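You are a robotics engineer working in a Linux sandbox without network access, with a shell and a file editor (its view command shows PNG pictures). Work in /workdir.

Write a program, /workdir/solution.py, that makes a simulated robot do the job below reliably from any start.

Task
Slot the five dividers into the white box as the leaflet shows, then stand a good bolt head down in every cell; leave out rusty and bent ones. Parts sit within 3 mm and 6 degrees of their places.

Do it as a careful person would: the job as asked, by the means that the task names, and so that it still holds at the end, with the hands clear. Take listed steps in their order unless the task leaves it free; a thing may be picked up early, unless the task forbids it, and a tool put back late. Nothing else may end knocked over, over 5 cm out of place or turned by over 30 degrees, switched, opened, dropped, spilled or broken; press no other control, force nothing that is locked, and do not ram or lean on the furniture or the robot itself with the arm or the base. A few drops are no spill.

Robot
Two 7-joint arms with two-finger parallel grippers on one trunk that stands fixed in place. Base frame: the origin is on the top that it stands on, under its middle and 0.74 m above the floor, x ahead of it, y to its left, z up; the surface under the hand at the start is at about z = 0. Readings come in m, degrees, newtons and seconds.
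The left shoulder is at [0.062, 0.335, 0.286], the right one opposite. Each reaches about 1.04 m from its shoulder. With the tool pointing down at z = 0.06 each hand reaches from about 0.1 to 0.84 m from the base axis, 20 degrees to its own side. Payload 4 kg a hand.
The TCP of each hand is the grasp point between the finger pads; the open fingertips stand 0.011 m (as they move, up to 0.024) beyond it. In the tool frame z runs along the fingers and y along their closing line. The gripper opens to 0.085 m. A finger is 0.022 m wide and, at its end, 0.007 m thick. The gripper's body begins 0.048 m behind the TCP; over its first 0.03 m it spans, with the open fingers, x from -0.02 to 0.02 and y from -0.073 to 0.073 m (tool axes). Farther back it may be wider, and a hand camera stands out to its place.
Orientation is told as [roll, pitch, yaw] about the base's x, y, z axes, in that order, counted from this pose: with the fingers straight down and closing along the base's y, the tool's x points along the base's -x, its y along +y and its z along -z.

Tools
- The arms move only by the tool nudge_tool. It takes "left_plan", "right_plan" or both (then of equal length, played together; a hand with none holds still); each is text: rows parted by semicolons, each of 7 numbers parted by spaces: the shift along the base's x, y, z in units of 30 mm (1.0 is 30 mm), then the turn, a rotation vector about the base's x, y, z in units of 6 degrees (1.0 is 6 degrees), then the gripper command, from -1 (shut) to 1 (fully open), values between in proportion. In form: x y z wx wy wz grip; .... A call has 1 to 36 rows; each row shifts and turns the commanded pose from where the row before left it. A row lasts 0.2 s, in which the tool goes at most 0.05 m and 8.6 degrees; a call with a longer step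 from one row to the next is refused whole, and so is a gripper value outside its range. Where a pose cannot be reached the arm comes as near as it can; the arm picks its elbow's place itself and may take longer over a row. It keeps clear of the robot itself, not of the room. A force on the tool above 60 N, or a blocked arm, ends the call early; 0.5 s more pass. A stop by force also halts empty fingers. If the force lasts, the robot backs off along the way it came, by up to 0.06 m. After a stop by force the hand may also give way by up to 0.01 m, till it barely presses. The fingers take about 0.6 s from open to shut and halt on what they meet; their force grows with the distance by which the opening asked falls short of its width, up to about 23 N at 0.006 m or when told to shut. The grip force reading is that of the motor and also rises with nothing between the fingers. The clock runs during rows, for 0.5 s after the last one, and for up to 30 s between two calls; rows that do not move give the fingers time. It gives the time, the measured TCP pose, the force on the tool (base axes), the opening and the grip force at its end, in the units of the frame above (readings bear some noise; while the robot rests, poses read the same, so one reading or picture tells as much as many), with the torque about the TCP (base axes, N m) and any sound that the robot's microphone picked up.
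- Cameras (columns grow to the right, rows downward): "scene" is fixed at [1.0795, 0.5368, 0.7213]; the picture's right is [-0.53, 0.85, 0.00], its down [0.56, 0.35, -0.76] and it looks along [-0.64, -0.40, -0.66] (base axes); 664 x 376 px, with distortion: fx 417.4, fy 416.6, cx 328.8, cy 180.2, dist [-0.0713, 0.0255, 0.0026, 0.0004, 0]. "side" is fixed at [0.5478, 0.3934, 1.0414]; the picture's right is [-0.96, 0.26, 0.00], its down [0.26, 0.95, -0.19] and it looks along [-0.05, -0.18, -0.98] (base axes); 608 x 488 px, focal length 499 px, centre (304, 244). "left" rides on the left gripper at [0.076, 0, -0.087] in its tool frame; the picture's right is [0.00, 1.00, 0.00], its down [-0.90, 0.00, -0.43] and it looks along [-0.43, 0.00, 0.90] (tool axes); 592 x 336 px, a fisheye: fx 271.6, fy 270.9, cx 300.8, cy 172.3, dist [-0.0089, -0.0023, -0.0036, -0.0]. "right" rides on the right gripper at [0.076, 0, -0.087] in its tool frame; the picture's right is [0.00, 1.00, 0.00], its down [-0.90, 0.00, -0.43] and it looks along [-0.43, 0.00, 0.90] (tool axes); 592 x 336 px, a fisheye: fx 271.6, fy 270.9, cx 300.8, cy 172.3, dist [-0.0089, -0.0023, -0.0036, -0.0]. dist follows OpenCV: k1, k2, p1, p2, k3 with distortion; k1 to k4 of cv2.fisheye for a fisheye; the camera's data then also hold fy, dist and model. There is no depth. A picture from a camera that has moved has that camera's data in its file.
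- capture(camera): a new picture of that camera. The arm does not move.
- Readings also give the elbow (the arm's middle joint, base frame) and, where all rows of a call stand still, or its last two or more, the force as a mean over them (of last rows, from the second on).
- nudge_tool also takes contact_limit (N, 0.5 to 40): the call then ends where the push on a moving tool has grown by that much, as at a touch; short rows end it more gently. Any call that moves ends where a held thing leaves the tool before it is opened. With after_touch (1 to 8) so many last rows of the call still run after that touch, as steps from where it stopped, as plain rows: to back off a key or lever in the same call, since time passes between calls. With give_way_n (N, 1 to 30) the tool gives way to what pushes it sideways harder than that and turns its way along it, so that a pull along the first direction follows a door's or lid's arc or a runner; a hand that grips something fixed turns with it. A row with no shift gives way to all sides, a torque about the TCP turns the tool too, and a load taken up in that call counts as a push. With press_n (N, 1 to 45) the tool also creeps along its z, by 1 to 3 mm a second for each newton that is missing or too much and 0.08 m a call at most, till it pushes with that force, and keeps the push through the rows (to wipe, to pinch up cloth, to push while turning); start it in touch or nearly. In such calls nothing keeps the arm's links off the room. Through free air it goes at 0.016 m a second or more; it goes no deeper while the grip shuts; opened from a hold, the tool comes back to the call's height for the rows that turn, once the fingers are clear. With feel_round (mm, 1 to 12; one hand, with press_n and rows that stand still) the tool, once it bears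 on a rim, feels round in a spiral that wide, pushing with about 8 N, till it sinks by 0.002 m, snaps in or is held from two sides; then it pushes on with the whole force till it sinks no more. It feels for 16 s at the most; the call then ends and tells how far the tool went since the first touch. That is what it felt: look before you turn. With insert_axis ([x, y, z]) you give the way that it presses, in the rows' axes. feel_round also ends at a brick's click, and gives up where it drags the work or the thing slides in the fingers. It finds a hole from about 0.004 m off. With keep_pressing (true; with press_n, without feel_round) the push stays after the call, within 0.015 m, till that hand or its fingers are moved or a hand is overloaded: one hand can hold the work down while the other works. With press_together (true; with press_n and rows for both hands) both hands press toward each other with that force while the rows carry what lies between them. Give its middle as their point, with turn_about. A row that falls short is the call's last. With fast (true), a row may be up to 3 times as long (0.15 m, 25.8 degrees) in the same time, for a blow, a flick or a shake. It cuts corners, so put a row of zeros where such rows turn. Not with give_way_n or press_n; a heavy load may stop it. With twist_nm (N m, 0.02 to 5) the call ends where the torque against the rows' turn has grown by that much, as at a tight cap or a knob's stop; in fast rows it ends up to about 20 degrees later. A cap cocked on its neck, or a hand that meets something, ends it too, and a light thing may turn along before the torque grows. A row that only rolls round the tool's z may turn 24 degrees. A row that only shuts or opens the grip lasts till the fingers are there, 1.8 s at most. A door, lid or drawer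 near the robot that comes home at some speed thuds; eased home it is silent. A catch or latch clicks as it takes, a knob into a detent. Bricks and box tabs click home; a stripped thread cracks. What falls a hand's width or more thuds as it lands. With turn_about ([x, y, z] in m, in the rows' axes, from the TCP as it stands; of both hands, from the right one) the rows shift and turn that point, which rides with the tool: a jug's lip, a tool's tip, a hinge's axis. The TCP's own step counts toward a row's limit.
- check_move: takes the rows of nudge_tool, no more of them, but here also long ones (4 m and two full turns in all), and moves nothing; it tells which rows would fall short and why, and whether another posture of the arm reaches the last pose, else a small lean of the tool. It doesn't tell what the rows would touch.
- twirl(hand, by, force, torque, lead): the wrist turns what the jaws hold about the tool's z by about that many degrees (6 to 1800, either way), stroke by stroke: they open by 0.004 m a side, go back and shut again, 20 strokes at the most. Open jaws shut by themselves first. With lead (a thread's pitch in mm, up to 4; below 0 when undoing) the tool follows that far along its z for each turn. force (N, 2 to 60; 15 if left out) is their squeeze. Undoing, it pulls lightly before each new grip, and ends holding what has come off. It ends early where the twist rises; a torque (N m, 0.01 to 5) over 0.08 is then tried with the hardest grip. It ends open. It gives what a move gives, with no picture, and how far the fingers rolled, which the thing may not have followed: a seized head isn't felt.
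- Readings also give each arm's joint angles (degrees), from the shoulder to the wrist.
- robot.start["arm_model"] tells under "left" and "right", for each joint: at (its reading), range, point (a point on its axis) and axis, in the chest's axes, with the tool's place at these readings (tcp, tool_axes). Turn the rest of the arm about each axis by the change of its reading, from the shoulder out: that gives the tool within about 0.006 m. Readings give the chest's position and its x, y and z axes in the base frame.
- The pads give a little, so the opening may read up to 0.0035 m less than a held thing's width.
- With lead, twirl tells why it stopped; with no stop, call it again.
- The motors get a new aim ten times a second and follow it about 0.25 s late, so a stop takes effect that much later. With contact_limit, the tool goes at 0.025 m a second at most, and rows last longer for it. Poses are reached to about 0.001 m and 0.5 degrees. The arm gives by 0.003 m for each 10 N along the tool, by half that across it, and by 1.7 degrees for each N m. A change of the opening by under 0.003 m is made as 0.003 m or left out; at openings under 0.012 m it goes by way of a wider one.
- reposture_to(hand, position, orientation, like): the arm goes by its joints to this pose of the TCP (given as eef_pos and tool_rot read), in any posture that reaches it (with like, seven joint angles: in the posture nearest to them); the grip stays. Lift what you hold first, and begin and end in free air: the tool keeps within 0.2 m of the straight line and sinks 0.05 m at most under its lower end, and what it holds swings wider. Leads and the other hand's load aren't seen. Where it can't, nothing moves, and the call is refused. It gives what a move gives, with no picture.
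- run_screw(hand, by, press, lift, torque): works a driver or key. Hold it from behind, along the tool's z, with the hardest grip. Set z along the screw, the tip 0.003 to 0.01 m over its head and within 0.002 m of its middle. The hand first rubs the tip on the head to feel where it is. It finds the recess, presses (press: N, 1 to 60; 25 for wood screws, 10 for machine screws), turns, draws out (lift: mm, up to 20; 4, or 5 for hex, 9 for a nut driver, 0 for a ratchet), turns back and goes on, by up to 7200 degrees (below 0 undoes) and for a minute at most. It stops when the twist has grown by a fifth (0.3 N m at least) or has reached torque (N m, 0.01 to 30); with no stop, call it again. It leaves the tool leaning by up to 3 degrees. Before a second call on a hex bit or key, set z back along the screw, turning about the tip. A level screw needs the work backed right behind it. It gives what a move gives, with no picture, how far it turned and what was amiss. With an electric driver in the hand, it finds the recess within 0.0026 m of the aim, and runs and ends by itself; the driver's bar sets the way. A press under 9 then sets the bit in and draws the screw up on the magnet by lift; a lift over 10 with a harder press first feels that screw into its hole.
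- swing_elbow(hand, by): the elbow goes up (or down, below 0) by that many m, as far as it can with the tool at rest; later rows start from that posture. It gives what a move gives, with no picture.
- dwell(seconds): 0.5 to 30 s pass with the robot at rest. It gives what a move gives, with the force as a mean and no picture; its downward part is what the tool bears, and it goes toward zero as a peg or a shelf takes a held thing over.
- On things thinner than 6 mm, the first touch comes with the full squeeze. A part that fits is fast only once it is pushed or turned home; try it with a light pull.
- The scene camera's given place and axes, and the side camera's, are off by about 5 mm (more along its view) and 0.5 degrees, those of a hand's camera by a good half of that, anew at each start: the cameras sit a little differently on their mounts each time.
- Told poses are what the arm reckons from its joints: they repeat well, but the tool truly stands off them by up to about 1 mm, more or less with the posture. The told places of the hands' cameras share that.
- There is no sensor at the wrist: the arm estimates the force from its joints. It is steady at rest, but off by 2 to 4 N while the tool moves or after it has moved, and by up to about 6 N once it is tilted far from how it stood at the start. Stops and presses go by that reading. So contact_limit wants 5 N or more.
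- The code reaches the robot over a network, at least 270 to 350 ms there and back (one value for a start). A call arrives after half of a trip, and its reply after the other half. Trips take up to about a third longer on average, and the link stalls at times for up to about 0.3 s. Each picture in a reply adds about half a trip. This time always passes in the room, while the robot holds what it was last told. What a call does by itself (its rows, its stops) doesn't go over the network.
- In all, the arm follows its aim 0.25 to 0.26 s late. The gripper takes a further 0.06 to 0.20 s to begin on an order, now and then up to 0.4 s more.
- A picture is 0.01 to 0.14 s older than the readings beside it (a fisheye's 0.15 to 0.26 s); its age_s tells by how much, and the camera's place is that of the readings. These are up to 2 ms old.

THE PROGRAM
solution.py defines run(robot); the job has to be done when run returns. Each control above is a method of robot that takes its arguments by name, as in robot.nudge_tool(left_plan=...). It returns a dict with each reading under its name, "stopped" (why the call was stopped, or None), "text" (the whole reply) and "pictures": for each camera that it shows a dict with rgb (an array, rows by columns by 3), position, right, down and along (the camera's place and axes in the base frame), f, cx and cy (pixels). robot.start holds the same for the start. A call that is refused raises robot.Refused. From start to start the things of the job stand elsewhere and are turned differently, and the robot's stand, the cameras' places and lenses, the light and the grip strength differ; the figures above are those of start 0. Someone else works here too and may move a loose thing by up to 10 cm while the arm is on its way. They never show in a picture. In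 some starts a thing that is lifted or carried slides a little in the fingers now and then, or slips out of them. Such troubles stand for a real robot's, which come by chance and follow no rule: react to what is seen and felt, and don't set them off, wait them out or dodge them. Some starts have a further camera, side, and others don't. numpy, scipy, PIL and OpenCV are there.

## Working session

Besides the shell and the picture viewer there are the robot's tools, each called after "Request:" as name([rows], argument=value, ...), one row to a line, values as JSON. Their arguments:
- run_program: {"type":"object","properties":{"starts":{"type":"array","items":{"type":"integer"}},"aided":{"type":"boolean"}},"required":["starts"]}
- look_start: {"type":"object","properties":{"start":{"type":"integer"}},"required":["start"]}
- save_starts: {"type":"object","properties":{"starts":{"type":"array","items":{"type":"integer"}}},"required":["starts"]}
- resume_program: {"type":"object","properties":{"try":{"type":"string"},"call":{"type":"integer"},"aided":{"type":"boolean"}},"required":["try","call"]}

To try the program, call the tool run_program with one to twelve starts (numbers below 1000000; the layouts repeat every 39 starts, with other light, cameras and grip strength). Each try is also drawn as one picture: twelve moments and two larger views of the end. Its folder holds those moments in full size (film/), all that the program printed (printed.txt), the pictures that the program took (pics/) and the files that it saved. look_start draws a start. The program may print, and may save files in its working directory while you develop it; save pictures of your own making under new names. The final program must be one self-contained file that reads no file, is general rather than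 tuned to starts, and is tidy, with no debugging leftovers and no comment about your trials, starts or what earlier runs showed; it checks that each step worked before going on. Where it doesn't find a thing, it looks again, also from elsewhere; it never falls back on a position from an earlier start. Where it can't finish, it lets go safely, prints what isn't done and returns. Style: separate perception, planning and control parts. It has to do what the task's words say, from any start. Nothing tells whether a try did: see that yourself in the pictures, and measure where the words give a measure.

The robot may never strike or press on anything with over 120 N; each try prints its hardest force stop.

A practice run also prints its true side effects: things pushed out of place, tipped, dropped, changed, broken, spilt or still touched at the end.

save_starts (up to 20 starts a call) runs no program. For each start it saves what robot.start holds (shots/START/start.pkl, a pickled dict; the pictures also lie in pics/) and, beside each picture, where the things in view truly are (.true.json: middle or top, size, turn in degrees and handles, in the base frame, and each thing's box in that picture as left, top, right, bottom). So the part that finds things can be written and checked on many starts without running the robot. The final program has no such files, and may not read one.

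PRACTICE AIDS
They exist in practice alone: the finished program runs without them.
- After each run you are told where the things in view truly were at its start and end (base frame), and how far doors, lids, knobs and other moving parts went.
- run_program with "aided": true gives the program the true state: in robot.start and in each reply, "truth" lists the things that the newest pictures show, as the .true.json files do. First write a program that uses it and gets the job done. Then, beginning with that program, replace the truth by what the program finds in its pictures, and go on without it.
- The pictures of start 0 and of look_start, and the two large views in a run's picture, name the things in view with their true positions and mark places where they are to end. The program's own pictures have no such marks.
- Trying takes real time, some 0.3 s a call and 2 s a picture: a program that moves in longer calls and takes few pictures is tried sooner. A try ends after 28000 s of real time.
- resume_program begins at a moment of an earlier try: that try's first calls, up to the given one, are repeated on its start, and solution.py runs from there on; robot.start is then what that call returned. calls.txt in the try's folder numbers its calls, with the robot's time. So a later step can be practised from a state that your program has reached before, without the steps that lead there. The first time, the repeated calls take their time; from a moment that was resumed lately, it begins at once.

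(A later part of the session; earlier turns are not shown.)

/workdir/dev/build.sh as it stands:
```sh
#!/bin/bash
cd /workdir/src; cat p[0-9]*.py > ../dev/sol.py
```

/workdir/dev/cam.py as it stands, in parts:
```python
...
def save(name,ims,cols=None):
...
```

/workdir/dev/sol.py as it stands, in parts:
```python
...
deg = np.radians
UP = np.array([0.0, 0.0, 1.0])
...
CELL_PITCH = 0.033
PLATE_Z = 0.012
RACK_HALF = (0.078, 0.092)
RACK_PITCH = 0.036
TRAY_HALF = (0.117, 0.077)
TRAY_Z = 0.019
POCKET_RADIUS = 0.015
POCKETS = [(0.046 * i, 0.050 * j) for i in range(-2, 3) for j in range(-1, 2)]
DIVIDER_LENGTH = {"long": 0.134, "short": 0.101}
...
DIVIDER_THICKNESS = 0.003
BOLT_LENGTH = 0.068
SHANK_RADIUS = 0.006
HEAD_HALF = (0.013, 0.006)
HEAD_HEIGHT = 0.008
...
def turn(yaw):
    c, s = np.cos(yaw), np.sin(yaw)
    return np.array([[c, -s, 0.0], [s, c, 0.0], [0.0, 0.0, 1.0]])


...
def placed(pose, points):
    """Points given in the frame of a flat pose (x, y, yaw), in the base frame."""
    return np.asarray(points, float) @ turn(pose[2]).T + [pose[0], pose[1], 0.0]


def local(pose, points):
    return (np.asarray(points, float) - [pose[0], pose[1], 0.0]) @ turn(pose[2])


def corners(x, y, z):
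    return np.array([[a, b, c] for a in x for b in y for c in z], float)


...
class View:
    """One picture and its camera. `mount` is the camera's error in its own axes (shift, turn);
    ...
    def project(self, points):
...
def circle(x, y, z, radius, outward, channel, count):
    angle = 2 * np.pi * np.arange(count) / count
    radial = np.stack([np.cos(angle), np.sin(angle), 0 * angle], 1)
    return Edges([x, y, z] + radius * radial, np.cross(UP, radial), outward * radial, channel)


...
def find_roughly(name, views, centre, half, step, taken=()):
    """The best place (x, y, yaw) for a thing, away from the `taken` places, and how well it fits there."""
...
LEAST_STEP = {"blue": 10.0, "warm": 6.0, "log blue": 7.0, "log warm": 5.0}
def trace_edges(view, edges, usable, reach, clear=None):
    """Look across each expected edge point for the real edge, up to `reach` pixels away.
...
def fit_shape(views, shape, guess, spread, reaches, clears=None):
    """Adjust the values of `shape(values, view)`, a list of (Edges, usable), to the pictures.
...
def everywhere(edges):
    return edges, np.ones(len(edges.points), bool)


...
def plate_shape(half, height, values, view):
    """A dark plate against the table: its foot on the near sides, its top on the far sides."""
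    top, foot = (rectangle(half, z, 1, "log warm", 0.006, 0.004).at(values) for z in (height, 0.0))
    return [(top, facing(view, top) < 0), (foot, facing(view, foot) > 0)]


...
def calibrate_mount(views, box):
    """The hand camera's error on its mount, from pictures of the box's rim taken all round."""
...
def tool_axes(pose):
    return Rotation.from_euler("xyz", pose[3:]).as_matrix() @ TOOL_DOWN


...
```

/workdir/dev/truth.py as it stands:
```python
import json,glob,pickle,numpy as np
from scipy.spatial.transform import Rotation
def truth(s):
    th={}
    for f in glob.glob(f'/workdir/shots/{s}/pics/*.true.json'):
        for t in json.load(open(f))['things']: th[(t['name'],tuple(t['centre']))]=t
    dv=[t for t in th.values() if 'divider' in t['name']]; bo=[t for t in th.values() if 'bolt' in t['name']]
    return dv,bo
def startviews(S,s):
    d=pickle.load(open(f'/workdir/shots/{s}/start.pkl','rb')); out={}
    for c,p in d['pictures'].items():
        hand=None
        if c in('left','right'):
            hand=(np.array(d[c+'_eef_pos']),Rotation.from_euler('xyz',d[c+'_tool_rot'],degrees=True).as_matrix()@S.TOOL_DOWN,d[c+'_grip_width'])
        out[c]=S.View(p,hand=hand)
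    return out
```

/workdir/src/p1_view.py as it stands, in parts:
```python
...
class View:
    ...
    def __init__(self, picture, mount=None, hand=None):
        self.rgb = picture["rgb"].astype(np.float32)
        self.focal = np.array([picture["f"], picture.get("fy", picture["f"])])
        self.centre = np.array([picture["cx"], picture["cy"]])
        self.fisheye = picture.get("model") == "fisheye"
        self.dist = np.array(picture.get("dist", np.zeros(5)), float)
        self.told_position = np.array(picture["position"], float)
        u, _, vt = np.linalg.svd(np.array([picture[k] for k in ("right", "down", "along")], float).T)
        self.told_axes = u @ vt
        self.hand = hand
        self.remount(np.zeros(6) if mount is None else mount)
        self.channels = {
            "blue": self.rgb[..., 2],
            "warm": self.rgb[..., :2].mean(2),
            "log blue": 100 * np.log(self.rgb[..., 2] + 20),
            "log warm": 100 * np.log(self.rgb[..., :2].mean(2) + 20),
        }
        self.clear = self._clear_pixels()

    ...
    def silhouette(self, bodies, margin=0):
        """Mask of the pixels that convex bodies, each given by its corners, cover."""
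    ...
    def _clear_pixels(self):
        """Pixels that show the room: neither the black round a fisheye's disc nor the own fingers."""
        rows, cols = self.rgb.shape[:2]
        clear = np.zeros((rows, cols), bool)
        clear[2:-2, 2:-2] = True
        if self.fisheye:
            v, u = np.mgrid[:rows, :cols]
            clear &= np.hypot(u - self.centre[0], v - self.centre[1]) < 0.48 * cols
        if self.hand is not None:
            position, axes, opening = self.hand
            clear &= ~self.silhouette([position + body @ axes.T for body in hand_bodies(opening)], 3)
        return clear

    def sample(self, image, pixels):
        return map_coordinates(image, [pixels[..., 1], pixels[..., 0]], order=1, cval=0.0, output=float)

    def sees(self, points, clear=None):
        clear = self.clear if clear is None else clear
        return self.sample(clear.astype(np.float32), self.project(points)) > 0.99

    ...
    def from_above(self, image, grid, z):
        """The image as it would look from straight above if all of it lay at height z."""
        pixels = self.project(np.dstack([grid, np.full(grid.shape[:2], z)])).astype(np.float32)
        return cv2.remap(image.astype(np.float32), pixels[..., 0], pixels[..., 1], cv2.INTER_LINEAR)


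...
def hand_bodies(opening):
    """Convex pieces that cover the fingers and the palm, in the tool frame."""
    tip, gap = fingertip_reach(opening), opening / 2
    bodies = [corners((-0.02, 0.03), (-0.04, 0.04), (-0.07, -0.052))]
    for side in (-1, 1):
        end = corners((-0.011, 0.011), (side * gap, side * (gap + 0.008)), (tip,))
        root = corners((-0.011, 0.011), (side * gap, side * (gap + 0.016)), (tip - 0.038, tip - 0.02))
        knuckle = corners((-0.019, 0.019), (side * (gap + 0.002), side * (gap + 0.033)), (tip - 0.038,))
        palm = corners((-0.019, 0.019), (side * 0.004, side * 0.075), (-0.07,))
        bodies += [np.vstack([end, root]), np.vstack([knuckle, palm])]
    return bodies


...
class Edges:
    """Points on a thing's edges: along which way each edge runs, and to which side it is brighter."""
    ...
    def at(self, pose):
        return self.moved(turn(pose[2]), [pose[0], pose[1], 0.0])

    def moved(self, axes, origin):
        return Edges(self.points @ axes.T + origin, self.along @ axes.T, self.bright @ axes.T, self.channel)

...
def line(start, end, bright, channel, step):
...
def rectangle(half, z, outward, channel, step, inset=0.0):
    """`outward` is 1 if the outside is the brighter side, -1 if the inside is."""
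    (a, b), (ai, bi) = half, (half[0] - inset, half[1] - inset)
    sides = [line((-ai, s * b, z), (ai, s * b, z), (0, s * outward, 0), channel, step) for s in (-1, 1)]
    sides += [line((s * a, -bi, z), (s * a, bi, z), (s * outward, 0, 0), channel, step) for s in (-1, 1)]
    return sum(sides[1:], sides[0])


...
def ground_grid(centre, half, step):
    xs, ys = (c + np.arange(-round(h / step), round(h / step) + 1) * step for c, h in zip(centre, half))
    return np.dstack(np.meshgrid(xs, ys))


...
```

Request:
run_program(starts=[0,1,10,11,34])

```text
start 0: the program ran to its end; ended at 97 s after 39 calls; force stops 0; side effects: none; picture: runs/005_start0/film.png
truly, at the start (base frame, m): short divider middle [0.758, 0.243, 0.036], turned 179.0 degrees; short divider middle [0.758, 0.207, 0.036], turned 179.0 degrees; short divider middle [0.757, 0.171, 0.036], turned 179.0 degrees; long divider middle [0.757, 0.135, 0.036], turned 179.0 degrees; long divider middle [0.756, 0.099, 0.036], turned 179.0 degrees; bright long bolt middle [0.372, 0.22, 0.046], turned 169.0 degrees; bright long bolt middle [0.28, 0.22, 0.046], turned 162.0 degrees; bright long bolt middle [0.234, 0.22, 0.046], turned 170.0 degrees; bright long bolt middle [0.188, 0.22, 0.046], turned -168.0 degrees; bright long bolt middle [0.372, 0.17, 0.046], turned 167.0 degrees; bright long bolt middle [0.326, 0.17, 0.046], turned -170.0 degrees; bright long bolt middle [0.28, 0.17, 0.046], turned 169.0 degrees; bright long bolt middle [0.188, 0.17, 0.046], turned -179.0 degrees; bright long bolt middle [0.372, 0.12, 0.046], turned -161.0 degrees; bright long bolt middle [0.326, 0.12, 0.046], turned 155.0 degrees; bright long bolt middle [0.234, 0.12, 0.046], turned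 161.0 degrees
truly, at the end (base frame, m): short divider middle [0.758, 0.243, 0.036], turned 179.0 degrees; short divider middle [0.758, 0.207, 0.036], turned 179.0 degrees; short divider middle [0.757, 0.171, 0.036], turned 179.0 degrees; long divider middle [0.757, 0.135, 0.036], turned 179.0 degrees; long divider middle [0.756, 0.099, 0.036], turned 179.0 degrees; bright long bolt middle [0.372, 0.22, 0.046], turned 169.0 degrees; bright long bolt middle [0.28, 0.22, 0.046], turned 162.0 degrees; bright long bolt middle [0.234, 0.22, 0.046], turned 170.0 degrees; bright long bolt middle [0.188, 0.22, 0.046], turned -168.0 degrees; bright long bolt middle [0.372, 0.17, 0.046], turned 167.0 degrees; bright long bolt middle [0.326, 0.17, 0.046], turned -170.0 degrees; bright long bolt middle [0.28, 0.17, 0.046], turned 169.0 degrees; bright long bolt middle [0.188, 0.17, 0.046], turned -179.0 degrees; bright long bolt middle [0.372, 0.12, 0.046], turned -161.0 degrees; bright long bolt middle [0.326, 0.12, 0.046], turned 155.0 degrees; bright long bolt middle [0.234, 0.12, 0.046], turned 161.0 degrees
{'box': [0.521, 0.174, 0.0], 'tray': [0.272, 0.174, 0.0], 'rack': [0.752, 0.177, 0.0]}
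left [-7.0, 2.0, 4.9, 91.1, -0.2, 87.1, 1.2] 13.1 None
right [-12.2, 2.3, -0.6, 90.8, -0.1, 87.0, 0.8] 22.2 None
left cal [ 0.5255  0.1712 -0.0019] [-3.   0.5 -2.3] [0.07 0.18 0.1 ] [1. 1.]
    [-0.01  0.05  0.  ]    [ 0.01 -0.07 -0.04]    [ 0.07  0.01 -0.  ]    [-0.1  -0.1   0.01]
right cal [ 0.5253  0.1704 -0.0047] [ 0.4 -1.   0.7] [-0.11  0.39 -0.03] [1. 1.]
    [-0.09  0.12 -0.01]    [-0.01 -0.07  0.02]    [ 0.11  0.07 -0.02]    [-0.18 -0.2  -0.04]
go [ 0.265  0.174  0.203  0.     0.    -3.142] None [-0.0007 -0.0022  0.0014 -0.0017 -0.0035 -0.0052] [61.8, 37.5, -11.2, 73.6, 7.6, 69.6, -73.1]
go [ 0.364  0.224  0.125  0.     0.    -1.571] None [-0.0012 -0.0022  0.0016 -0.0035 -0.0017 -0.0052] [49.6, 56.7, -29.8, 55.4, 25.8, 73.3, 15.3]

start 1: the program ran to its end; ended at 95 s after 39 calls; force stops 0; side effects: none; picture: runs/005_start1/film.png
truly, at the start (base frame, m): short divider middle [0.59, -0.181, 0.036], turned 102.0 degrees; short divider middle [0.554, -0.189, 0.036], turned 102.0 degrees; short divider middle [0.519, -0.196, 0.036], turned 102.0 degrees; long divider middle [0.484, -0.203, 0.036], turned 102.0 degrees; long divider middle [0.449, -0.21, 0.036], turned 102.0 degrees; bright long bolt middle [0.57, 0.178, 0.046], turned 79.0 degrees; bright long bolt middle [0.57, 0.27, 0.046], turned 72.0 degrees; bright long bolt middle [0.57, 0.316, 0.046], turned 80.0 degrees; bright long bolt middle [0.57, 0.362, 0.046], turned 102.0 degrees; bright long bolt middle [0.52, 0.178, 0.046], turned 77.0 degrees; bright long bolt middle [0.52, 0.224, 0.046], turned 100.0 degrees; bright long bolt middle [0.52, 0.27, 0.046], turned 79.0 degrees; bright long bolt middle [0.52, 0.362, 0.046], turned 91.0 degrees; bright long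 bolt middle [0.47, 0.178, 0.046], turned 109.0 degrees; bright long bolt middle [0.47, 0.224, 0.046], turned 65.0 degrees; bright long bolt middle [0.47, 0.316, 0.046], turned 71.0 degrees
truly, at the end (base frame, m): short divider middle [0.59, -0.181, 0.036], turned 102.0 degrees; short divider middle [0.554, -0.189, 0.036], turned 102.0 degrees; short divider middle [0.519, -0.196, 0.036], turned 102.0 degrees; long divider middle [0.484, -0.203, 0.036], turned 102.0 degrees; long divider middle [0.449, -0.21, 0.036], turned 102.0 degrees; bright long bolt middle [0.57, 0.178, 0.046], turned 79.0 degrees; bright long bolt middle [0.57, 0.27, 0.046], turned 72.0 degrees; bright long bolt middle [0.57, 0.316, 0.046], turned 80.0 degrees; bright long bolt middle [0.57, 0.362, 0.046], turned 102.0 degrees; bright long bolt middle [0.52, 0.178, 0.046], turned 77.0 degrees; bright long bolt middle [0.52, 0.224, 0.046], turned 100.0 degrees; bright long bolt middle [0.52, 0.27, 0.046], turned 79.0 degrees; bright long bolt middle [0.52, 0.362, 0.046], turned 91.0 degrees; bright long bolt middle [0.47, 0.178, 0.046], turned 109.0 degrees; bright long bolt middle [0.47, 0.224, 0.046], turned 65.0 degrees; bright long bolt middle [0.47, 0.316, 0.046], turned 71.0 degrees
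{'box': [0.518, 0.027, 1.571], 'tray': [0.512, 0.27, 1.571], 'rack': [0.515, -0.186, 1.728]}
left [-22.3, 1.6, -11.0, 91.6, 0.4, 86.6, 0.8] 13.4 None
right [-12.9, 2.2, -1.4, 91.0, 0.2, 87.1, 0.8] 23.2 None
right cal [0.5189 0.0253 1.5787] [-4.3  0.3  2.2] [-0.39  0.11  0.04] [1. 1.]
    [-0.02  0.04  0.05]    [ 0.06 -0.01 -0.04]    [ 0.01 -0.01 -0.02]    [-0.05 -0.02  0.01]
left cal [0.519  0.0257 1.5754] [-1.2  1.9 -3.1] [0.25 0.15 0.  ] [0.96 1.  ]
    [-0.1  -0.14 -0.  ]    [ 0.19  0.1  -0.05]    [ 0.   -0.04  0.01]    [ 0.05  0.06 -0.  ]

start 10: the program ran to its end; ended at 92 s after 39 calls; force stops 0; side effects: none; picture: runs/005_start10/film.png
truly, at the start (base frame, m): short divider middle [0.35, -0.193, 0.036], turned 48.0 degrees; short divider middle [0.324, -0.169, 0.036], turned 48.0 degrees; short divider middle [0.297, -0.144, 0.036], turned 48.0 degrees; long divider middle [0.271, -0.12, 0.036], turned 48.0 degrees; long divider middle [0.244, -0.096, 0.036], turned 48.0 degrees; bright long bolt middle [0.6, 0.076, 0.046], turned 34.0 degrees; bright long bolt middle [0.665, 0.141, 0.046], turned 27.0 degrees; bright long bolt middle [0.697, 0.174, 0.046], turned 35.0 degrees; bright long bolt middle [0.73, 0.206, 0.046], turned 57.0 degrees; bright long bolt middle [0.564, 0.112, 0.046], turned 32.0 degrees; bright long bolt middle [0.597, 0.144, 0.046], turned 55.0 degrees; bright long bolt middle [0.629, 0.177, 0.046], turned 34.0 degrees; bright long bolt middle [0.694, 0.242, 0.046], turned 46.0 degrees; bright long bolt middle [0.529, 0.147, 0.046], turned 64.0 degrees; bright long bolt middle [0.561, 0.179, 0.046], turned 20.0 degrees; bright long bolt middle [0.627, 0.245, 0.046], turned 26.0 degrees
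truly, at the end (base frame, m): short divider middle [0.35, -0.193, 0.036], turned 48.0 degrees; short divider middle [0.324, -0.169, 0.036], turned 48.0 degrees; short divider middle [0.297, -0.144, 0.036], turned 48.0 degrees; long divider middle [0.271, -0.12, 0.036], turned 48.0 degrees; long divider middle [0.244, -0.096, 0.036], turned 48.0 degrees; bright long bolt middle [0.6, 0.076, 0.046], turned 34.0 degrees; bright long bolt middle [0.665, 0.141, 0.046], turned 27.0 degrees; bright long bolt middle [0.697, 0.174, 0.046], turned 35.0 degrees; bright long bolt middle [0.73, 0.206, 0.046], turned 57.0 degrees; bright long bolt middle [0.564, 0.112, 0.046], turned 32.0 degrees; bright long bolt middle [0.597, 0.144, 0.046], turned 55.0 degrees; bright long bolt middle [0.629, 0.177, 0.046], turned 34.0 degrees; bright long bolt middle [0.694, 0.242, 0.046], turned 46.0 degrees; bright long bolt middle [0.529, 0.147, 0.046], turned 64.0 degrees; bright long bolt middle [0.561, 0.179, 0.046], turned 20.0 degrees; bright long bolt middle [0.627, 0.245, 0.046], turned 26.0 degrees
{'box': [0.455, 0.003, 0.785], 'tray': [0.623, 0.177, 0.785], 'rack': [0.302, -0.141, 0.785]}
left [-21.6, 1.6, -10.2, 91.5, 0.3, 86.9, 1.0] 13.0 None
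right [-16.5, 1.7, -4.7, 91.4, -0.1, 86.7, 1.4] 22.7 None
right cal [0.4556 0.0044 0.7849] [-2.1 -0.4 -4.2] [-0.09  0.16  0.01] [1. 1.]
    [-0.02  0.04 -0.03]    [-0.24  0.13 -0.04]    [0.04 0.02 0.02]    [-0.05 -0.07  0.02]
left cal [0.4564 0.0051 0.7824] [ 1.4  1.7 -1.1] [-0.21 -0.15 -0.07] [1. 1.]
    [ 0.13  0.03 -0.01]    [-0.19 -0.02  0.02]    [-0.01 -0.1   0.01]    [-0.06  0.15  0.01]

start 11: the program ran to its end; ended at 71 s after 28 calls; force stops 0; side effects: none; picture: runs/005_start11/film.png
truly, at the start (base frame, m): short divider middle [0.615, -0.051, 0.036], turned 139.0 degrees; short divider middle [0.591, -0.078, 0.036], turned 139.0 degrees; short divider middle [0.568, -0.106, 0.036], turned 139.0 degrees; long divider middle [0.545, -0.133, 0.036], turned 139.0 degrees; long divider middle [0.521, -0.16, 0.036], turned 139.0 degrees; bright long bolt middle [0.348, 0.175, 0.046], turned 124.0 degrees; bright long bolt middle [0.283, 0.24, 0.046], turned 117.0 degrees; bright long bolt middle [0.25, 0.273, 0.046], turned 125.0 degrees; bright long bolt middle [0.218, 0.305, 0.046], turned 147.0 degrees; bright long bolt middle [0.313, 0.14, 0.046], turned 122.0 degrees; bright long bolt middle [0.28, 0.173, 0.046], turned 145.0 degrees; bright long bolt middle [0.247, 0.205, 0.046], turned 124.0 degrees; bright long bolt middle [0.182, 0.27, 0.046], turned 136.0 degrees; bright long bolt middle [0.277, 0.105, 0.046], turned 154.0 degrees; bright long bolt middle [0.245, 0.137, 0.046], turned 110.0 degrees; bright long bolt middle [0.18, 0.202, 0.046], turned 116.0 degrees
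truly, at the end (base frame, m): short divider middle [0.615, -0.051, 0.036], turned 139.0 degrees; short divider middle [0.591, -0.078, 0.036], turned 139.0 degrees; short divider middle [0.568, -0.106, 0.036], turned 139.0 degrees; long divider middle [0.545, -0.133, 0.036], turned 139.0 degrees; long divider middle [0.521, -0.16, 0.036], turned 139.0 degrees; bright long bolt middle [0.348, 0.175, 0.046], turned 124.0 degrees; bright long bolt middle [0.283, 0.24, 0.046], turned 117.0 degrees; bright long bolt middle [0.25, 0.273, 0.046], turned 125.0 degrees; bright long bolt middle [0.218, 0.305, 0.046], turned 147.0 degrees; bright long bolt middle [0.313, 0.14, 0.046], turned 122.0 degrees; bright long bolt middle [0.28, 0.173, 0.046], turned 145.0 degrees; bright long bolt middle [0.247, 0.205, 0.046], turned 124.0 degrees; bright long bolt middle [0.182, 0.27, 0.046], turned 136.0 degrees; bright long bolt middle [0.277, 0.105, 0.046], turned 154.0 degrees; bright long bolt middle [0.245, 0.137, 0.046], turned 110.0 degrees; bright long bolt middle [0.18, 0.202, 0.046], turned 116.0 degrees
{'box': [0.425, 0.03, 2.356], 'tray': [0.257, 0.207, 2.304], 'rack': [0.575, -0.102, 2.409]}
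left [-14.8, 2.5, -4.7, 90.6, 0.2, 87.2, -0.2] 13.0 None
right [-7.6, 2.1, 4.3, 91.0, -0.4, 86.9, 1.6] 22.6 None
right cal [0.421  0.0311 2.3543] [ 1.5 -2.8  0.4] [0.03 0.35 0.01] [1. 1.]
    [ 0.05 -0.02  0.02]    [-0.12  0.1   0.01]    [ 0.06 -0.11 -0.03]    [-0.09  0.08 -0.03]

start 34: the program ran to its end; ended at 98 s after 39 calls; force stops 0; side effects: none; picture: runs/005_start34/film.png
truly, at the start (base frame, m): short divider middle [0.753, 0.218, 0.036], turned -178.0 degrees; short divider middle [0.754, 0.182, 0.036], turned -178.0 degrees; short divider middle [0.756, 0.146, 0.036], turned -178.0 degrees; long divider middle [0.757, 0.11, 0.036], turned -178.0 degrees; long divider middle [0.759, 0.074, 0.036], turned -178.0 degrees; bright long bolt middle [0.372, 0.22, 0.046], turned 169.0 degrees; bright long bolt middle [0.28, 0.22, 0.046], turned 162.0 degrees; bright long bolt middle [0.234, 0.22, 0.046], turned 170.0 degrees; bright long bolt middle [0.188, 0.22, 0.046], turned -168.0 degrees; bright long bolt middle [0.372, 0.17, 0.046], turned 167.0 degrees; bright long bolt middle [0.326, 0.17, 0.046], turned -170.0 degrees; bright long bolt middle [0.28, 0.17, 0.046], turned 169.0 degrees; bright long bolt middle [0.188, 0.17, 0.046], turned -179.0 degrees; bright long bolt middle [0.372, 0.12, 0.046], turned -161.0 degrees; bright long bolt middle [0.326, 0.12, 0.046], turned 155.0 degrees; bright long bolt middle [0.234, 0.12, 0.046], turned 161.0 degrees
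truly, at the end (base frame, m): short divider middle [0.753, 0.218, 0.036], turned -178.0 degrees; short divider middle [0.754, 0.182, 0.036], turned -178.0 degrees; short divider middle [0.756, 0.146, 0.036], turned -178.0 degrees; long divider middle [0.757, 0.11, 0.036], turned -178.0 degrees; long divider middle [0.759, 0.074, 0.036], turned -178.0 degrees; bright long bolt middle [0.372, 0.22, 0.046], turned 169.0 degrees; bright long bolt middle [0.28, 0.22, 0.046], turned 162.0 degrees; bright long bolt middle [0.234, 0.22, 0.046], turned 170.0 degrees; bright long bolt middle [0.188, 0.22, 0.046], turned -168.0 degrees; bright long bolt middle [0.372, 0.17, 0.046], turned 167.0 degrees; bright long bolt middle [0.326, 0.17, 0.046], turned -170.0 degrees; bright long bolt middle [0.28, 0.17, 0.046], turned 169.0 degrees; bright long bolt middle [0.188, 0.17, 0.046], turned -179.0 degrees; bright long bolt middle [0.372, 0.12, 0.046], turned -161.0 degrees; bright long bolt middle [0.326, 0.12, 0.046], turned 155.0 degrees; bright long bolt middle [0.234, 0.12, 0.046], turned 161.0 degrees
{'box': [0.527, 0.174, 0.0], 'tray': [0.287, 0.177, 0.0], 'rack': [0.764, 0.153, 0.052]}
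left [-3.2, 1.9, 7.5, 91.2, -0.2, 86.8, 0.1] 12.7 None
right [-11.3, 2.0, 0.4, 91.1, -0.1, 86.9, 0.9] 22.1 None
left cal [0.5257 0.1683 0.0007] [ 0.8 -2.1 -1.8] [-0.1   0.17  0.11] [1. 1.]
    [0.14 0.02 0.02]    [-0.14 -0.05  0.01]    [ 0.05 -0.06 -0.01]    [-0.17  0.31  0.02]
go [ 0.734  0.181  0.163  0.     0.    -4.66 ] None [-0.0027 -0.0008  0.0005  0.0017  0.0017  0.0017] [12.0, 63.8, -1.4, 26.2, 1.4, 89.9, 74.4]
right cal [ 0.5259  0.1691 -0.0028] [-1.5 -2.5  3.3] [-0.23 -0.05 -0.03] [1. 1.]
    [-0.    0.03 -0.  ]    [-0.13 -0.09 -0.03]    [ 0.02 -0.01  0.01]    [-0.13 -0.02 -0.04]
```

```bash
cd /workdir/dev; cat > logs.py <<'EOF'
import pickle,numpy as np,cv2,glob
import sol as S
from cam import save
def load(run):
    return pickle.load(open(glob.glob(f'/workdir/runs/{run}/log.pkl')[0],'rb'))
def shots(log):
    """list of (call index, camera, picture, pose6, width)"""
    out=[];last={'left':log[0][2],'right':log[0][2]}
    for i,(n,k,r) in enumerate(log):
        if n=='capture':
            c=k['camera']
            if c in last:
                q=last[c]; out.append((i,c,r['pictures'][c],np.r_[q[c+'_eef_pos'],np.radians(q[c+'_tool_rot'])],q[c+'_grip_width']))
            else: out.append((i,c,r['pictures'][c],None,None))
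        elif 'left_eef_pos' in r: last={'left':r,'right':r}
    return out
def view(sh,mount=None):
    i,c,p,pose,w=sh
    return S.View(p,mount,None if pose is None else (pose[:3],S.tool_axes(pose),w))
def draw(v,shape=None,sc=2,clear=None,crop=None):
    im=v.rgb.copy(); cl=v.clear if clear is None else clear
    im[~cl]=im[~cl]*0.6+np.array([0,0,90])
    im=cv2.resize(im.clip(0,255).astype(np.uint8),None,fx=sc,fy=sc,interpolation=cv2.INTER_CUBIC)
    for e,u in shape or []:
        px,ac,sight,found=S.trace_edges(v,e,u,2.0,clear); p=v.project(e.points)
        hit=found&(np.abs(((p-px)*ac).sum(1))<1)
        for q,s,h in zip(p,sight,hit):
            if s: cv2.circle(im,tuple(np.round(((q+.5)*sc-.5)*4).astype(int)),4,(0,255,0) if h else (255,0,0),-1,shift=2)
    if crop is not None:
        c=((v.project(np.array(crop[0]))+.5)*sc).astype(int); h=crop[1]*sc
        im=cv2.copyMakeBorder(im,h,h,h,h,0)[max(0,c[1]):c[1]+2*h,max(0,c[0]):c[0]+2*h]
    return im
def survey(run):
    sh=shots(load(run)); out=[]; 
    def cal(part):
        vs=[view(s) for s in part]; c=np.mean([v.hand[0][:2] for v in vs],0)
        b,q=S.find_roughly('box',vs[:2],c,(0.06,0.06),0.003)
        return S.calibrate_mount(vs,b).values
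    x=cal(sh[1:5]); d={'box':x[:3],'high':view(sh[0],x[3:]),'rack':[view(s,x[3:]) for s in sh[5:7]]}
    if len(sh)>12: x=cal(sh[8:12])
    d['tray']=[view(s,x[3:]) for s in sh[-5:-3]]; d['bolt']=[view(s,x[3:]) for s in sh[-3:]]
    return d
EOF
cat > t6.py <<'EOF'
from logs import *
D={s:survey(f'005_start{s}') for s in(0,1,10,11,34)}
pickle.dump(D,open('D.pkl','wb'))
save('a.png',[draw(v,sc=1) for s in(1,10,34) for v in [D[s]['high']]+D[s]['rack']+D[s]['tray']+D[s]['bolt'][1:2]],3)
EOF
python3 t6.py
```

```text
(no output)
```

View /workdir/view/a.png

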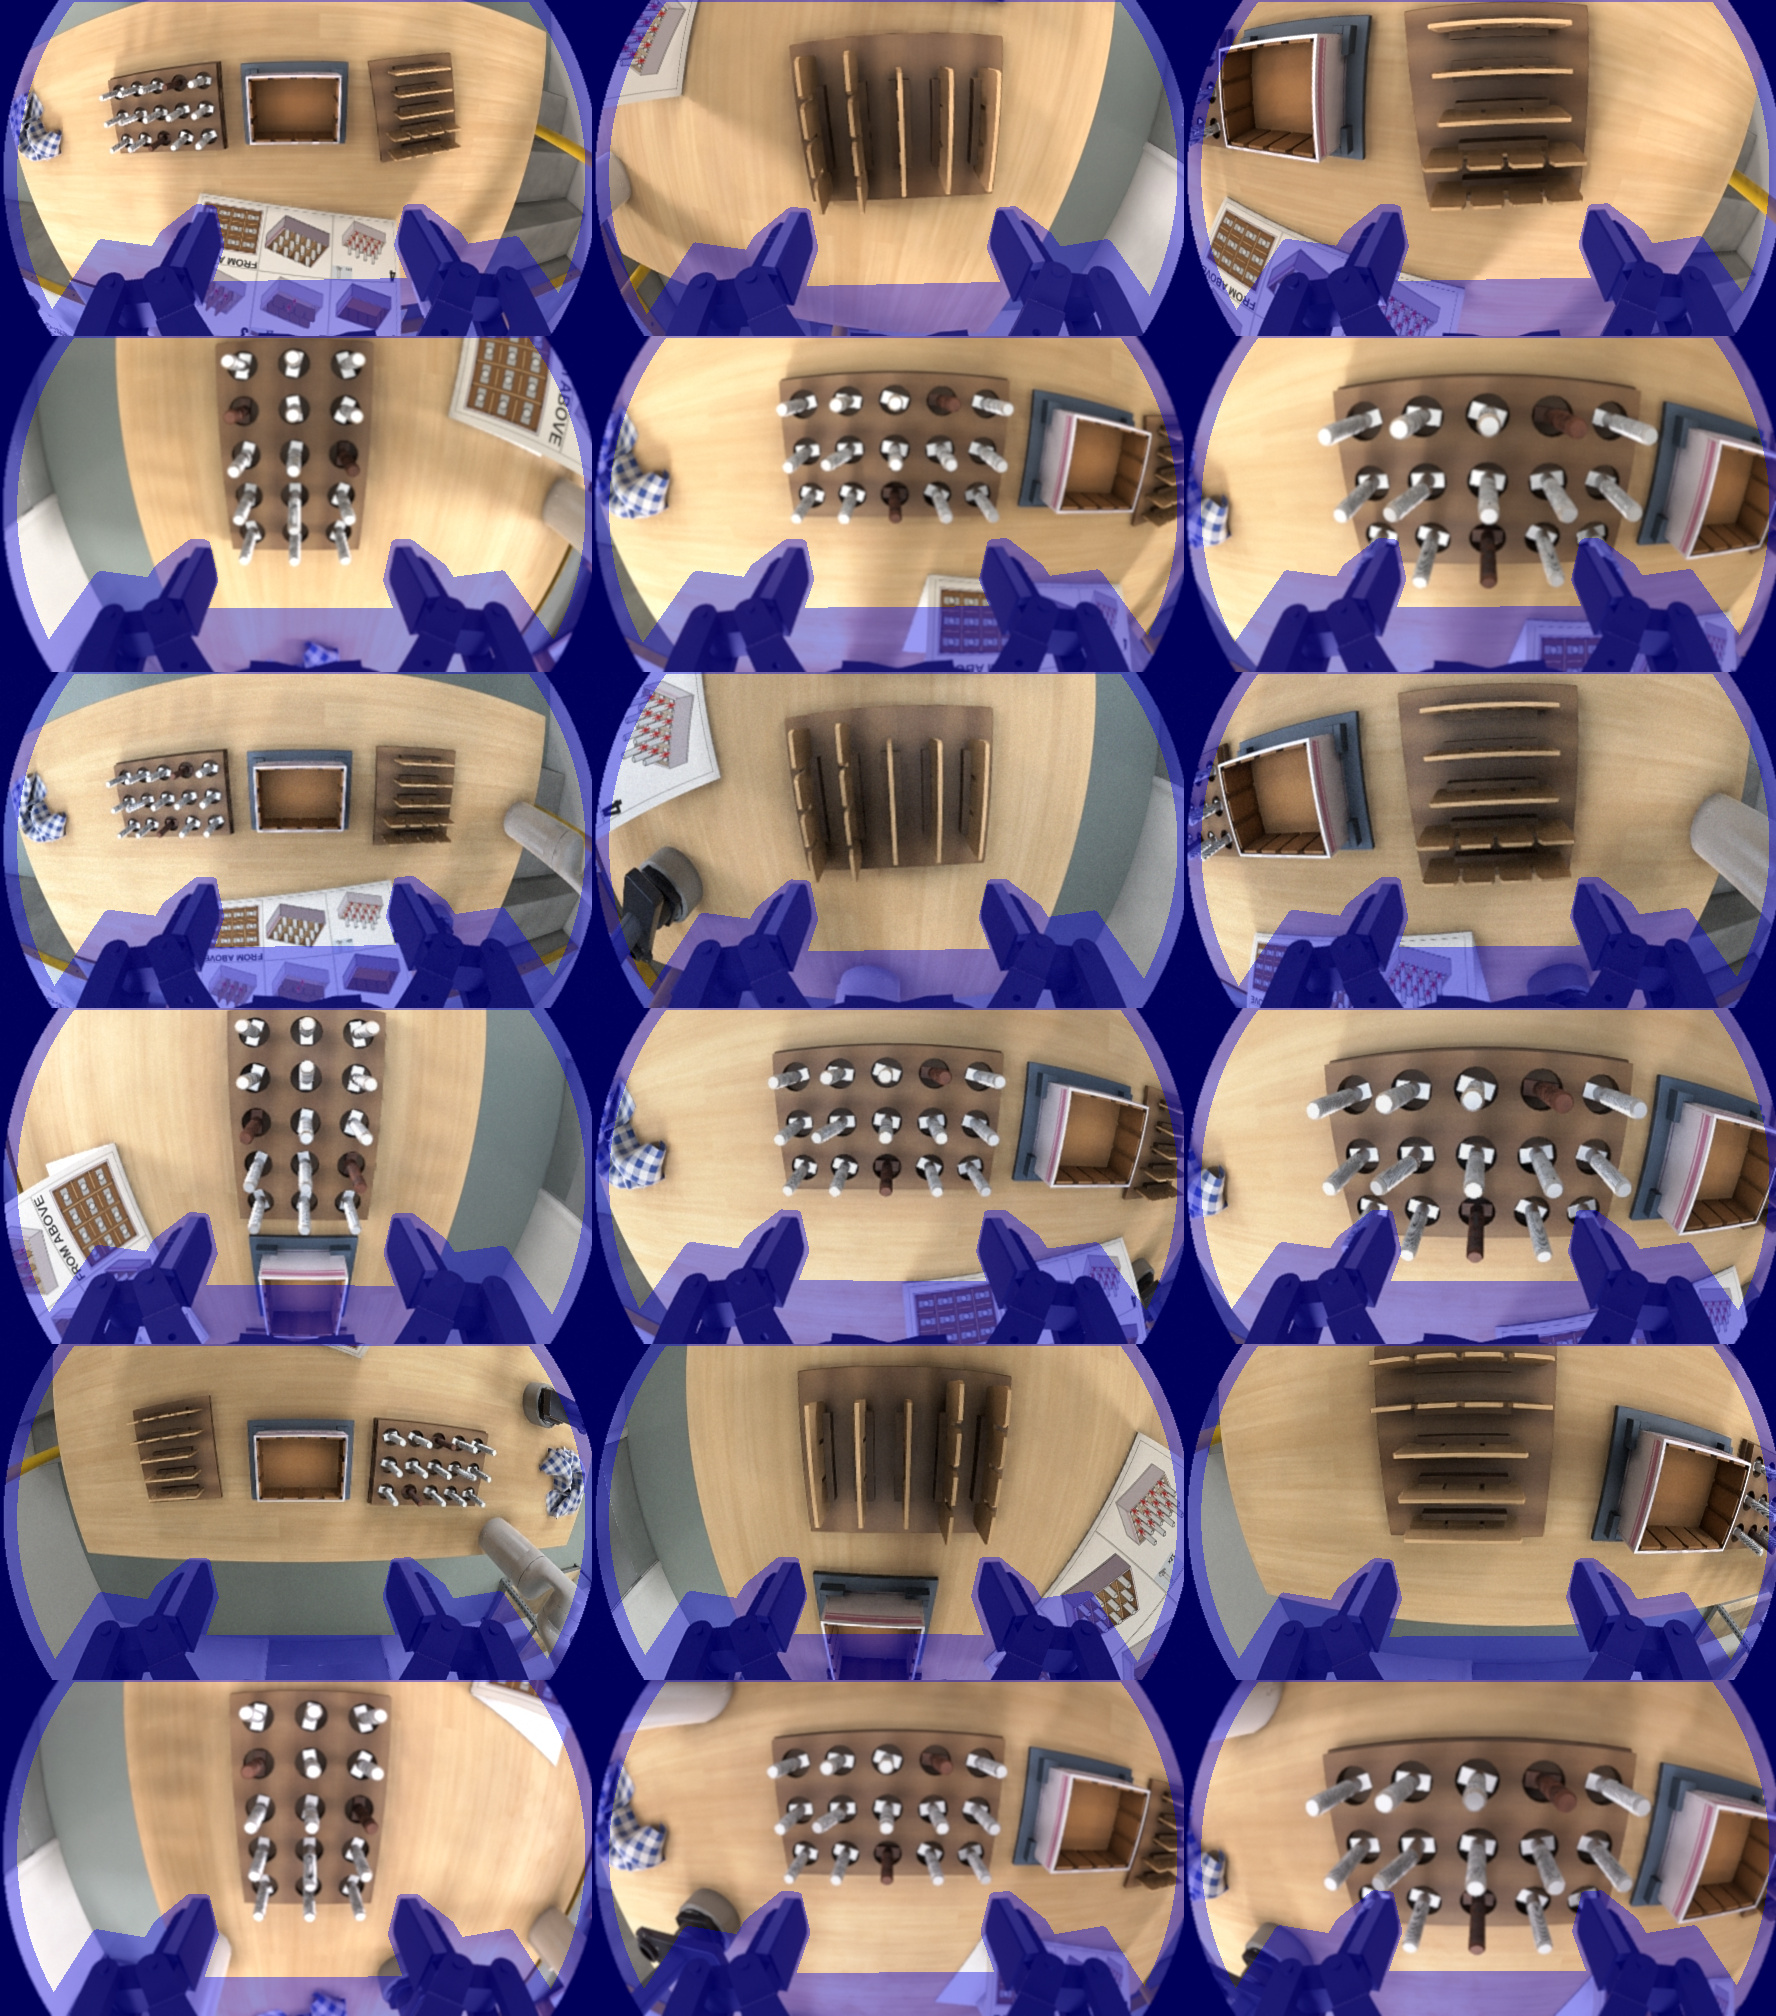

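```bash
cd /workdir/src; python3 - <<'EOF'
s=open('p1_view.py').read()
s=s.replace("bodies = [corners((-0.02, 0.03), (-0.04, 0.04), (-0.07, -0.052))]","bodies = [corners((-0.02, 0.022), (-0.04, 0.04), (-0.07, -0.056))]")
s=s.replace("< 0.48 * cols","< 0.485 * cols")
open('p1_view.py','w').write(s)
EOF
cat > p3_parts.py <<'EOF'
# ======================================================================================
# Perception: dividers and bolts
# ======================================================================================

def edge_strength(view, edges, clear=None):
    """How much brighter the picture is on the bright side of each edge point (-1..1, 0 if hidden)."""
    pixels = view.project(edges.points)
    across = view.project(edges.points + 1e-3 * edges.bright) - pixels
    across *= 1.3 / (np.linalg.norm(across, axis=-1, keepdims=True) + 1e-12)
    image = view.channels[edges.channel]
    step = view.sample(image, pixels + across) - view.sample(image, pixels - across)
    return np.tanh(step / (6 * LEAST_STEP[edges.channel])) * view.sees(edges.points, clear)


def shape_score(views, shape, values, clears=None):
    return np.mean([(edge_strength(view, edges, clear) * usable).sum() / max(usable.sum(), 4)
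                    for view, clear in zip(views, clears or [None] * len(views))
                    for edges, usable in shape(values, view)])


def top_edge_outline(kind):
    """The light top edge of a divider, broken by its slots: the long sides and the cross edges."""
    end, half = DIVIDER_LENGTH[kind] / 2 - 0.0012, DIVIDER_THICKNESS / 2
    slots = [-CELL_PITCH, 0.0, CELL_PITCH] if kind == "long" else []
    spans = list(zip([-end] + [x + 0.0036 for x in slots], [x - 0.0036 for x in slots] + [end]))
    sides = [line((a + 0.003, s * half, 0), (b - 0.003, s * half, 0), (0, -s, 0), "log warm", 0.004)
             for a, b in spans for s in (-1, 1)]
    ends = [line((x, -0.0006, 0), (x, 0.0006, 0), (s, 0, 0), "log warm", 0.0004)
            for span in spans for x, s in zip(span, (1, -1))]
    return sum(sides[1:], sides[0]), sum(ends[1:], ends[0])


TOP_EDGES = {kind: top_edge_outline(kind) for kind in DIVIDER_LENGTH}


def divider_shape(kind, top):
    def shape(values, view):
        return [everywhere(edges.moved(turn(values[2]), [values[0], values[1], top])) for edges in TOP_EDGES[kind]]
    return shape


def rack_slots(rack):
    return [np.r_[placed(rack, (0, k * RACK_PITCH, 0))[:2], rack[2]] for k in range(-2, 3)]


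def fit_rack(views, guess):
    def shape(values, view):
        return plate_shape(RACK_HALF, PLATE_Z, values, view)
    return fit_shape(views, shape, guess, (0.01, 0.01, 0.1), (16, 10, 5, 2))


def fit_tray(views, guess):
    rings = [circle(x, y, TRAY_Z, POCKET_RADIUS, 1, "log warm", 12) for x, y in POCKETS]
    pockets = sum(rings[1:], rings[0])

    def shape(values, view):
        return plate_shape(TRAY_HALF, TRAY_Z, values, view) + [everywhere(pockets.at(values))]

    rough = fit_shape(views, lambda v, view: shape(v, view)[:2], guess, (0.01, 0.01, 0.1), (16, 10, 5))
    return fit_shape(views, shape, rough.values, (0.003, 0.003, 0.03), (3, 2))


@dataclass
class Part:
    """A divider or a bolt that stands upright: its flat pose and the height of its top."""
    kind: str
    pose: np.ndarray
    top: float


def find_divider(views, slot, top, kinds=("long", "short"), slide=0.03):
    """The divider that stands along the line of `slot`, or None."""
    along = np.r_[turn(slot[2])[:2, 0], 0]
    guesses = [(kind, slot + shift * along) for kind in kinds for shift in np.arange(-slide, slide + 1e-6, 0.001)]
    kind, guess = max(guesses, key=lambda g: shape_score(views, divider_shape(g[0], top), g[1]))
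    fit = fit_shape(views, divider_shape(kind, top), guess, (0.003, 0.003, 0.03), (3, 2, 2))
    return Part(kind, fit.values, top), fit


HEAD_EDGES = rectangle(HEAD_HALF, HEAD_HEIGHT, -1, "blue", 0.0015, 0.001)
TIP_RADIUS = 0.0055


def bolt_edges(view, axes, foot, length=BOLT_LENGTH):
    """The head's top face, the shank's two flanks and the far rim of the tip, as the camera sees them."""
    eye = (view.position - foot) @ axes
    toward = np.r_[eye[:2], 0] / np.linalg.norm(eye[:2])
    side = np.cross(UP, toward)
    hidden = (HEAD_EDGES.points @ toward < 0.002) & (np.abs(HEAD_EDGES.points @ side) < SHANK_RADIUS + 0.0015)
    flanks = [line(s * SHANK_RADIUS * side + 0.022 * UP, s * SHANK_RADIUS * side + (length - 0.003) * UP,
                   -s * side, "blue", 0.003) for s in (-1, 1)]
    angle = np.linspace(-1, 1, 9)[:, None]
    radial = -np.cos(angle) * toward + np.sin(angle) * side
    tip = Edges(length * UP + TIP_RADIUS * radial, np.cross(UP, radial), -radial, "blue")
    return [(HEAD_EDGES.moved(axes, foot), ~hidden), everywhere((flanks[0] + flanks[1]).moved(axes, foot)),
            everywhere(tip.moved(axes, foot))]


def standing_bolt_shape(floor):
    """Values: the head's x, y and yaw, and how far the tip stands off in x and y."""
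    def shape(values, view):
        lean = Rotation.from_rotvec(np.array([-values[4], values[3], 0]) / BOLT_LENGTH).as_matrix()
        return bolt_edges(view, lean @ turn(values[2]), np.array([values[0], values[1], floor]))
    return shape


def shank_body(point, floor):
    ring = circle(point[0], point[1], 0, SHANK_RADIUS, 1, "blue", 8).points
    return np.vstack([ring + (floor + HEAD_HEIGHT) * UP, ring + (floor + BOLT_LENGTH) * UP])


def clear_of_bolts(view, point, others, floor):
    """The view's clear pixels, less those of the bolts that stand between the camera and `point`."""
    def distance(p):
        return np.linalg.norm(np.subtract(p[:2], view.position[:2]))
    nearer = [shank_body(p, floor) for p in others if distance(p) < distance(point) - 0.005]
    return view.clear & ~view.silhouette(nearer, 1)


def greyness(views, point, floor):
    """Blue over red on a bolt's tip and upper shank: near 1 on bright steel, far less on rust."""
    points = [point[0], point[1], floor] + np.linspace(0.5, 1, 12)[:, None] * BOLT_LENGTH * UP
    colours = np.vstack([view.colours(points)[view.sees(points)] for view in views])
    return float(np.median((colours[:, 2] + 5) / (colours[:, 0] + 5))) if len(colours) else 0.0


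def tip_offset(views, point, floor):
    """How far a bolt's tip stands off the upright through `point`, by where the views agree on a bright disc."""
    grid = ground_grid(point[:2], (0.026, 0.026), 0.001)
    radius = np.hypot(*np.mgrid[-8:9, -8:9])
    disc, ring = (radius <= 4.5).astype(np.float32), ((radius >= 6.5) & (radius <= 8)).astype(np.float32)
    bright = np.min([view.from_above(view.channels["blue"], grid, floor + BOLT_LENGTH) for view in views], 0)
    inner, outer = (cv2.filter2D(bright, -1, k / k.sum()) for k in (disc, ring))
    merit = (inner - 0.3 * outer)[6:-6, 6:-6]
    return grid[6:-6, 6:-6][np.unravel_index(merit.argmax(), merit.shape)] - point[:2]


def fit_bolt(views, point, floor, others, yaws=deg(np.arange(0, 180, 6))):
    shape = standing_bolt_shape(floor)
    clears = [clear_of_bolts(view, point, others, floor) for view in views]
    yaw = max(yaws, key=lambda a: shape_score(views, lambda v, view: shape(v, view)[:1],
                                              [point[0], point[1], a, 0, 0], clears))
    return fit_shape(views, shape, [point[0], point[1], yaw, 0, 0], (0.003, 0.003, 0.15, 0.0005, 0.0005),
                     (4, 3, 2, 2), clears)


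EOF
cd ../dev; ./build.sh; python3 t6.py; cat > t7.py <<'EOF'
from logs import *
from truth import truth
import time
D=pickle.load(open('D.pkl','rb')); ims=[]
np.set_printoptions(precision=2,suppress=True,linewidth=200)
for s,d in D.items():
    dv,bo=truth(s)
    f={'box':d['box']}
    for n in('tray','rack'):
        f[n],q=S.find_roughly(n,[d['high']],(0.5,0),(0.4,0.45),0.003,list(f.values())); print(n,round(q,2),end=' ')
    rk=S.fit_rack(d['rack'],f['rack']); tr=S.fit_tray(d['tray'],f['tray'])
    print(s,'rack',rk.values*[1e3,1e3,57.3],rk.shares,'tray',tr.values*[1e3,1e3,57.3],tr.shares)
    sh=[]
    for sl in S.rack_slots(rk.values):
        p,fit=S.find_divider(d['rack'],sl,0.06)
        t=min(dv,key=lambda t:np.linalg.norm(np.array(t['centre'][:2])-p.pose[:2]))
        print('   ',p.kind,t['name'][:5],S.local(sl,np.r_[p.pose[:2],0])[:2]*1e3,np.degrees(p.pose[2]-sl[2]).round(2),'err',(p.pose[:2]-t['centre'][:2])*1e3,fit.shares)
        sh.append((p.kind,p.pose))
    if s in(1,34):
        for v in d['rack']: ims.append(draw(v,[e for k,p in sh for e in S.divider_shape(k,0.06)(p,v)]+S.plate_shape(S.RACK_HALF,S.PLATE_Z,rk.values,v),3,crop=([*rk.values[:2],0.03],125)))
save('a.png',ims,2)
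EOF
python3 t7.py
```

```text
tray 0.6 rack 0.71 0 rack [758.91 174.46  -0.97] [0.46 0.  ] tray [279.68 170.    -0.34] [0.42 0.   0.57]
    short long  [17.04 -1.99] 0.23 err [18.69  1.2 ] [0.88 0.25]
    long long  [30.18 -2.1 ] 0.08 err [31.44  0.86] [0.73 0.4 ]
    long short [-1.99 -2.32] 0.21 err [-0.12  1.18] [0.65 0.  ]
    short short [-27.    -2.28] -0.04 err [-25.52   1.63] [0.74 0.08]
    long short [-19.14  -2.37] -0.18 err [-17.04   1.41] [0.72 0.19]
tray 0.62 rack 0.71 1 rack [ 515.48 -194.58  102.06] [0.41 0.  ] tray [518.9  271.74  90.1 ] [0.4  0.   0.57]
    short short [-0.87 -1.86] 0.05 err [-2.11  1.  ] [0.9  0.83]
    short short [ 0.29 -2.17] -0.02 err [-1.26  2.68] [0.91 0.5 ]
    long short [-30.    -2.35] -0.04 err [  5.04 -27.42] [0.58 0.  ]
    short long  [19.53 -2.48] -0.18 err [-5.38 20.52] [0.85 0.5 ]
    long long  [-16.    -2.76] 0.07 err [  2.1  -14.68] [0.55 0.  ]
tray 0.62 rack 0.67 10 rack [ 299.57 -144.13   47.66] [0.51 0.  ] tray [628.43 178.42  44.85] [0.27 0.   0.56]
    long short [29.12  2.77] -0.19 err [20.36 23.76] [0.61 0.06]
    long short [30.97  2.46] -0.18 err [21.22 25.17] [0.52 0.07]
    long short [26.68  2.44] -0.13 err [18.73 21.24] [0.59 0.08]
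    long long  [-22.99   2.37] -0.13 err [-15.28 -15.28] [0.51 0.  ]
    short long  [10.02  2.08] 0.03 err [7.56 9.17] [0.64 0.25]
tray 0.63 rack 0.65 11 rack [ 571.75 -105.46  139.39] [0.58 0.  ] tray [247.33 203.56 134.93] [0.37 0.   0.61]
    long short [27.39  2.85] -0.06 err [-19.02  15.86] [0.62 0.06]
    short short [21.83  2.65] 0.1 err [-14.11  12.06] [0.79 0.25]
    short short [24.48  2.75] 0.12 err [-16.62  14.38] [0.75 0.25]
    short long  [21.83  2.52] -0.28 err [-14.9  12.5] [0.87 0.42]
    long long  [30.3   2.18] -0.08 err [-20.54  17.95] [0.62 0.05]
tray 0.62 rack 0.7 34 rack [757.63 147.28   2.46] [0.37 0.  ] tray [281.65 168.5   -0.11] [0.34 0.   0.45]
    short long  [-12.99  -2.3 ] 0.11 err [-11.16  -1.51] [0.7 0. ]
    long long  [-31.88  -2.45] -0.05 err [-29.57  -2.49] [0.7  0.12]
    long short [-31.98  -2.68] 0.2 err [-30.21  -2.77] [0.64 0.12]
    long short [-21.25  -2.67] -0.08 err [-19.03  -2.33] [0.72 0.06]
    long short [-27.84  -2.77] -0.05 err [-26.15  -2.74] [0.62 0.06]
```

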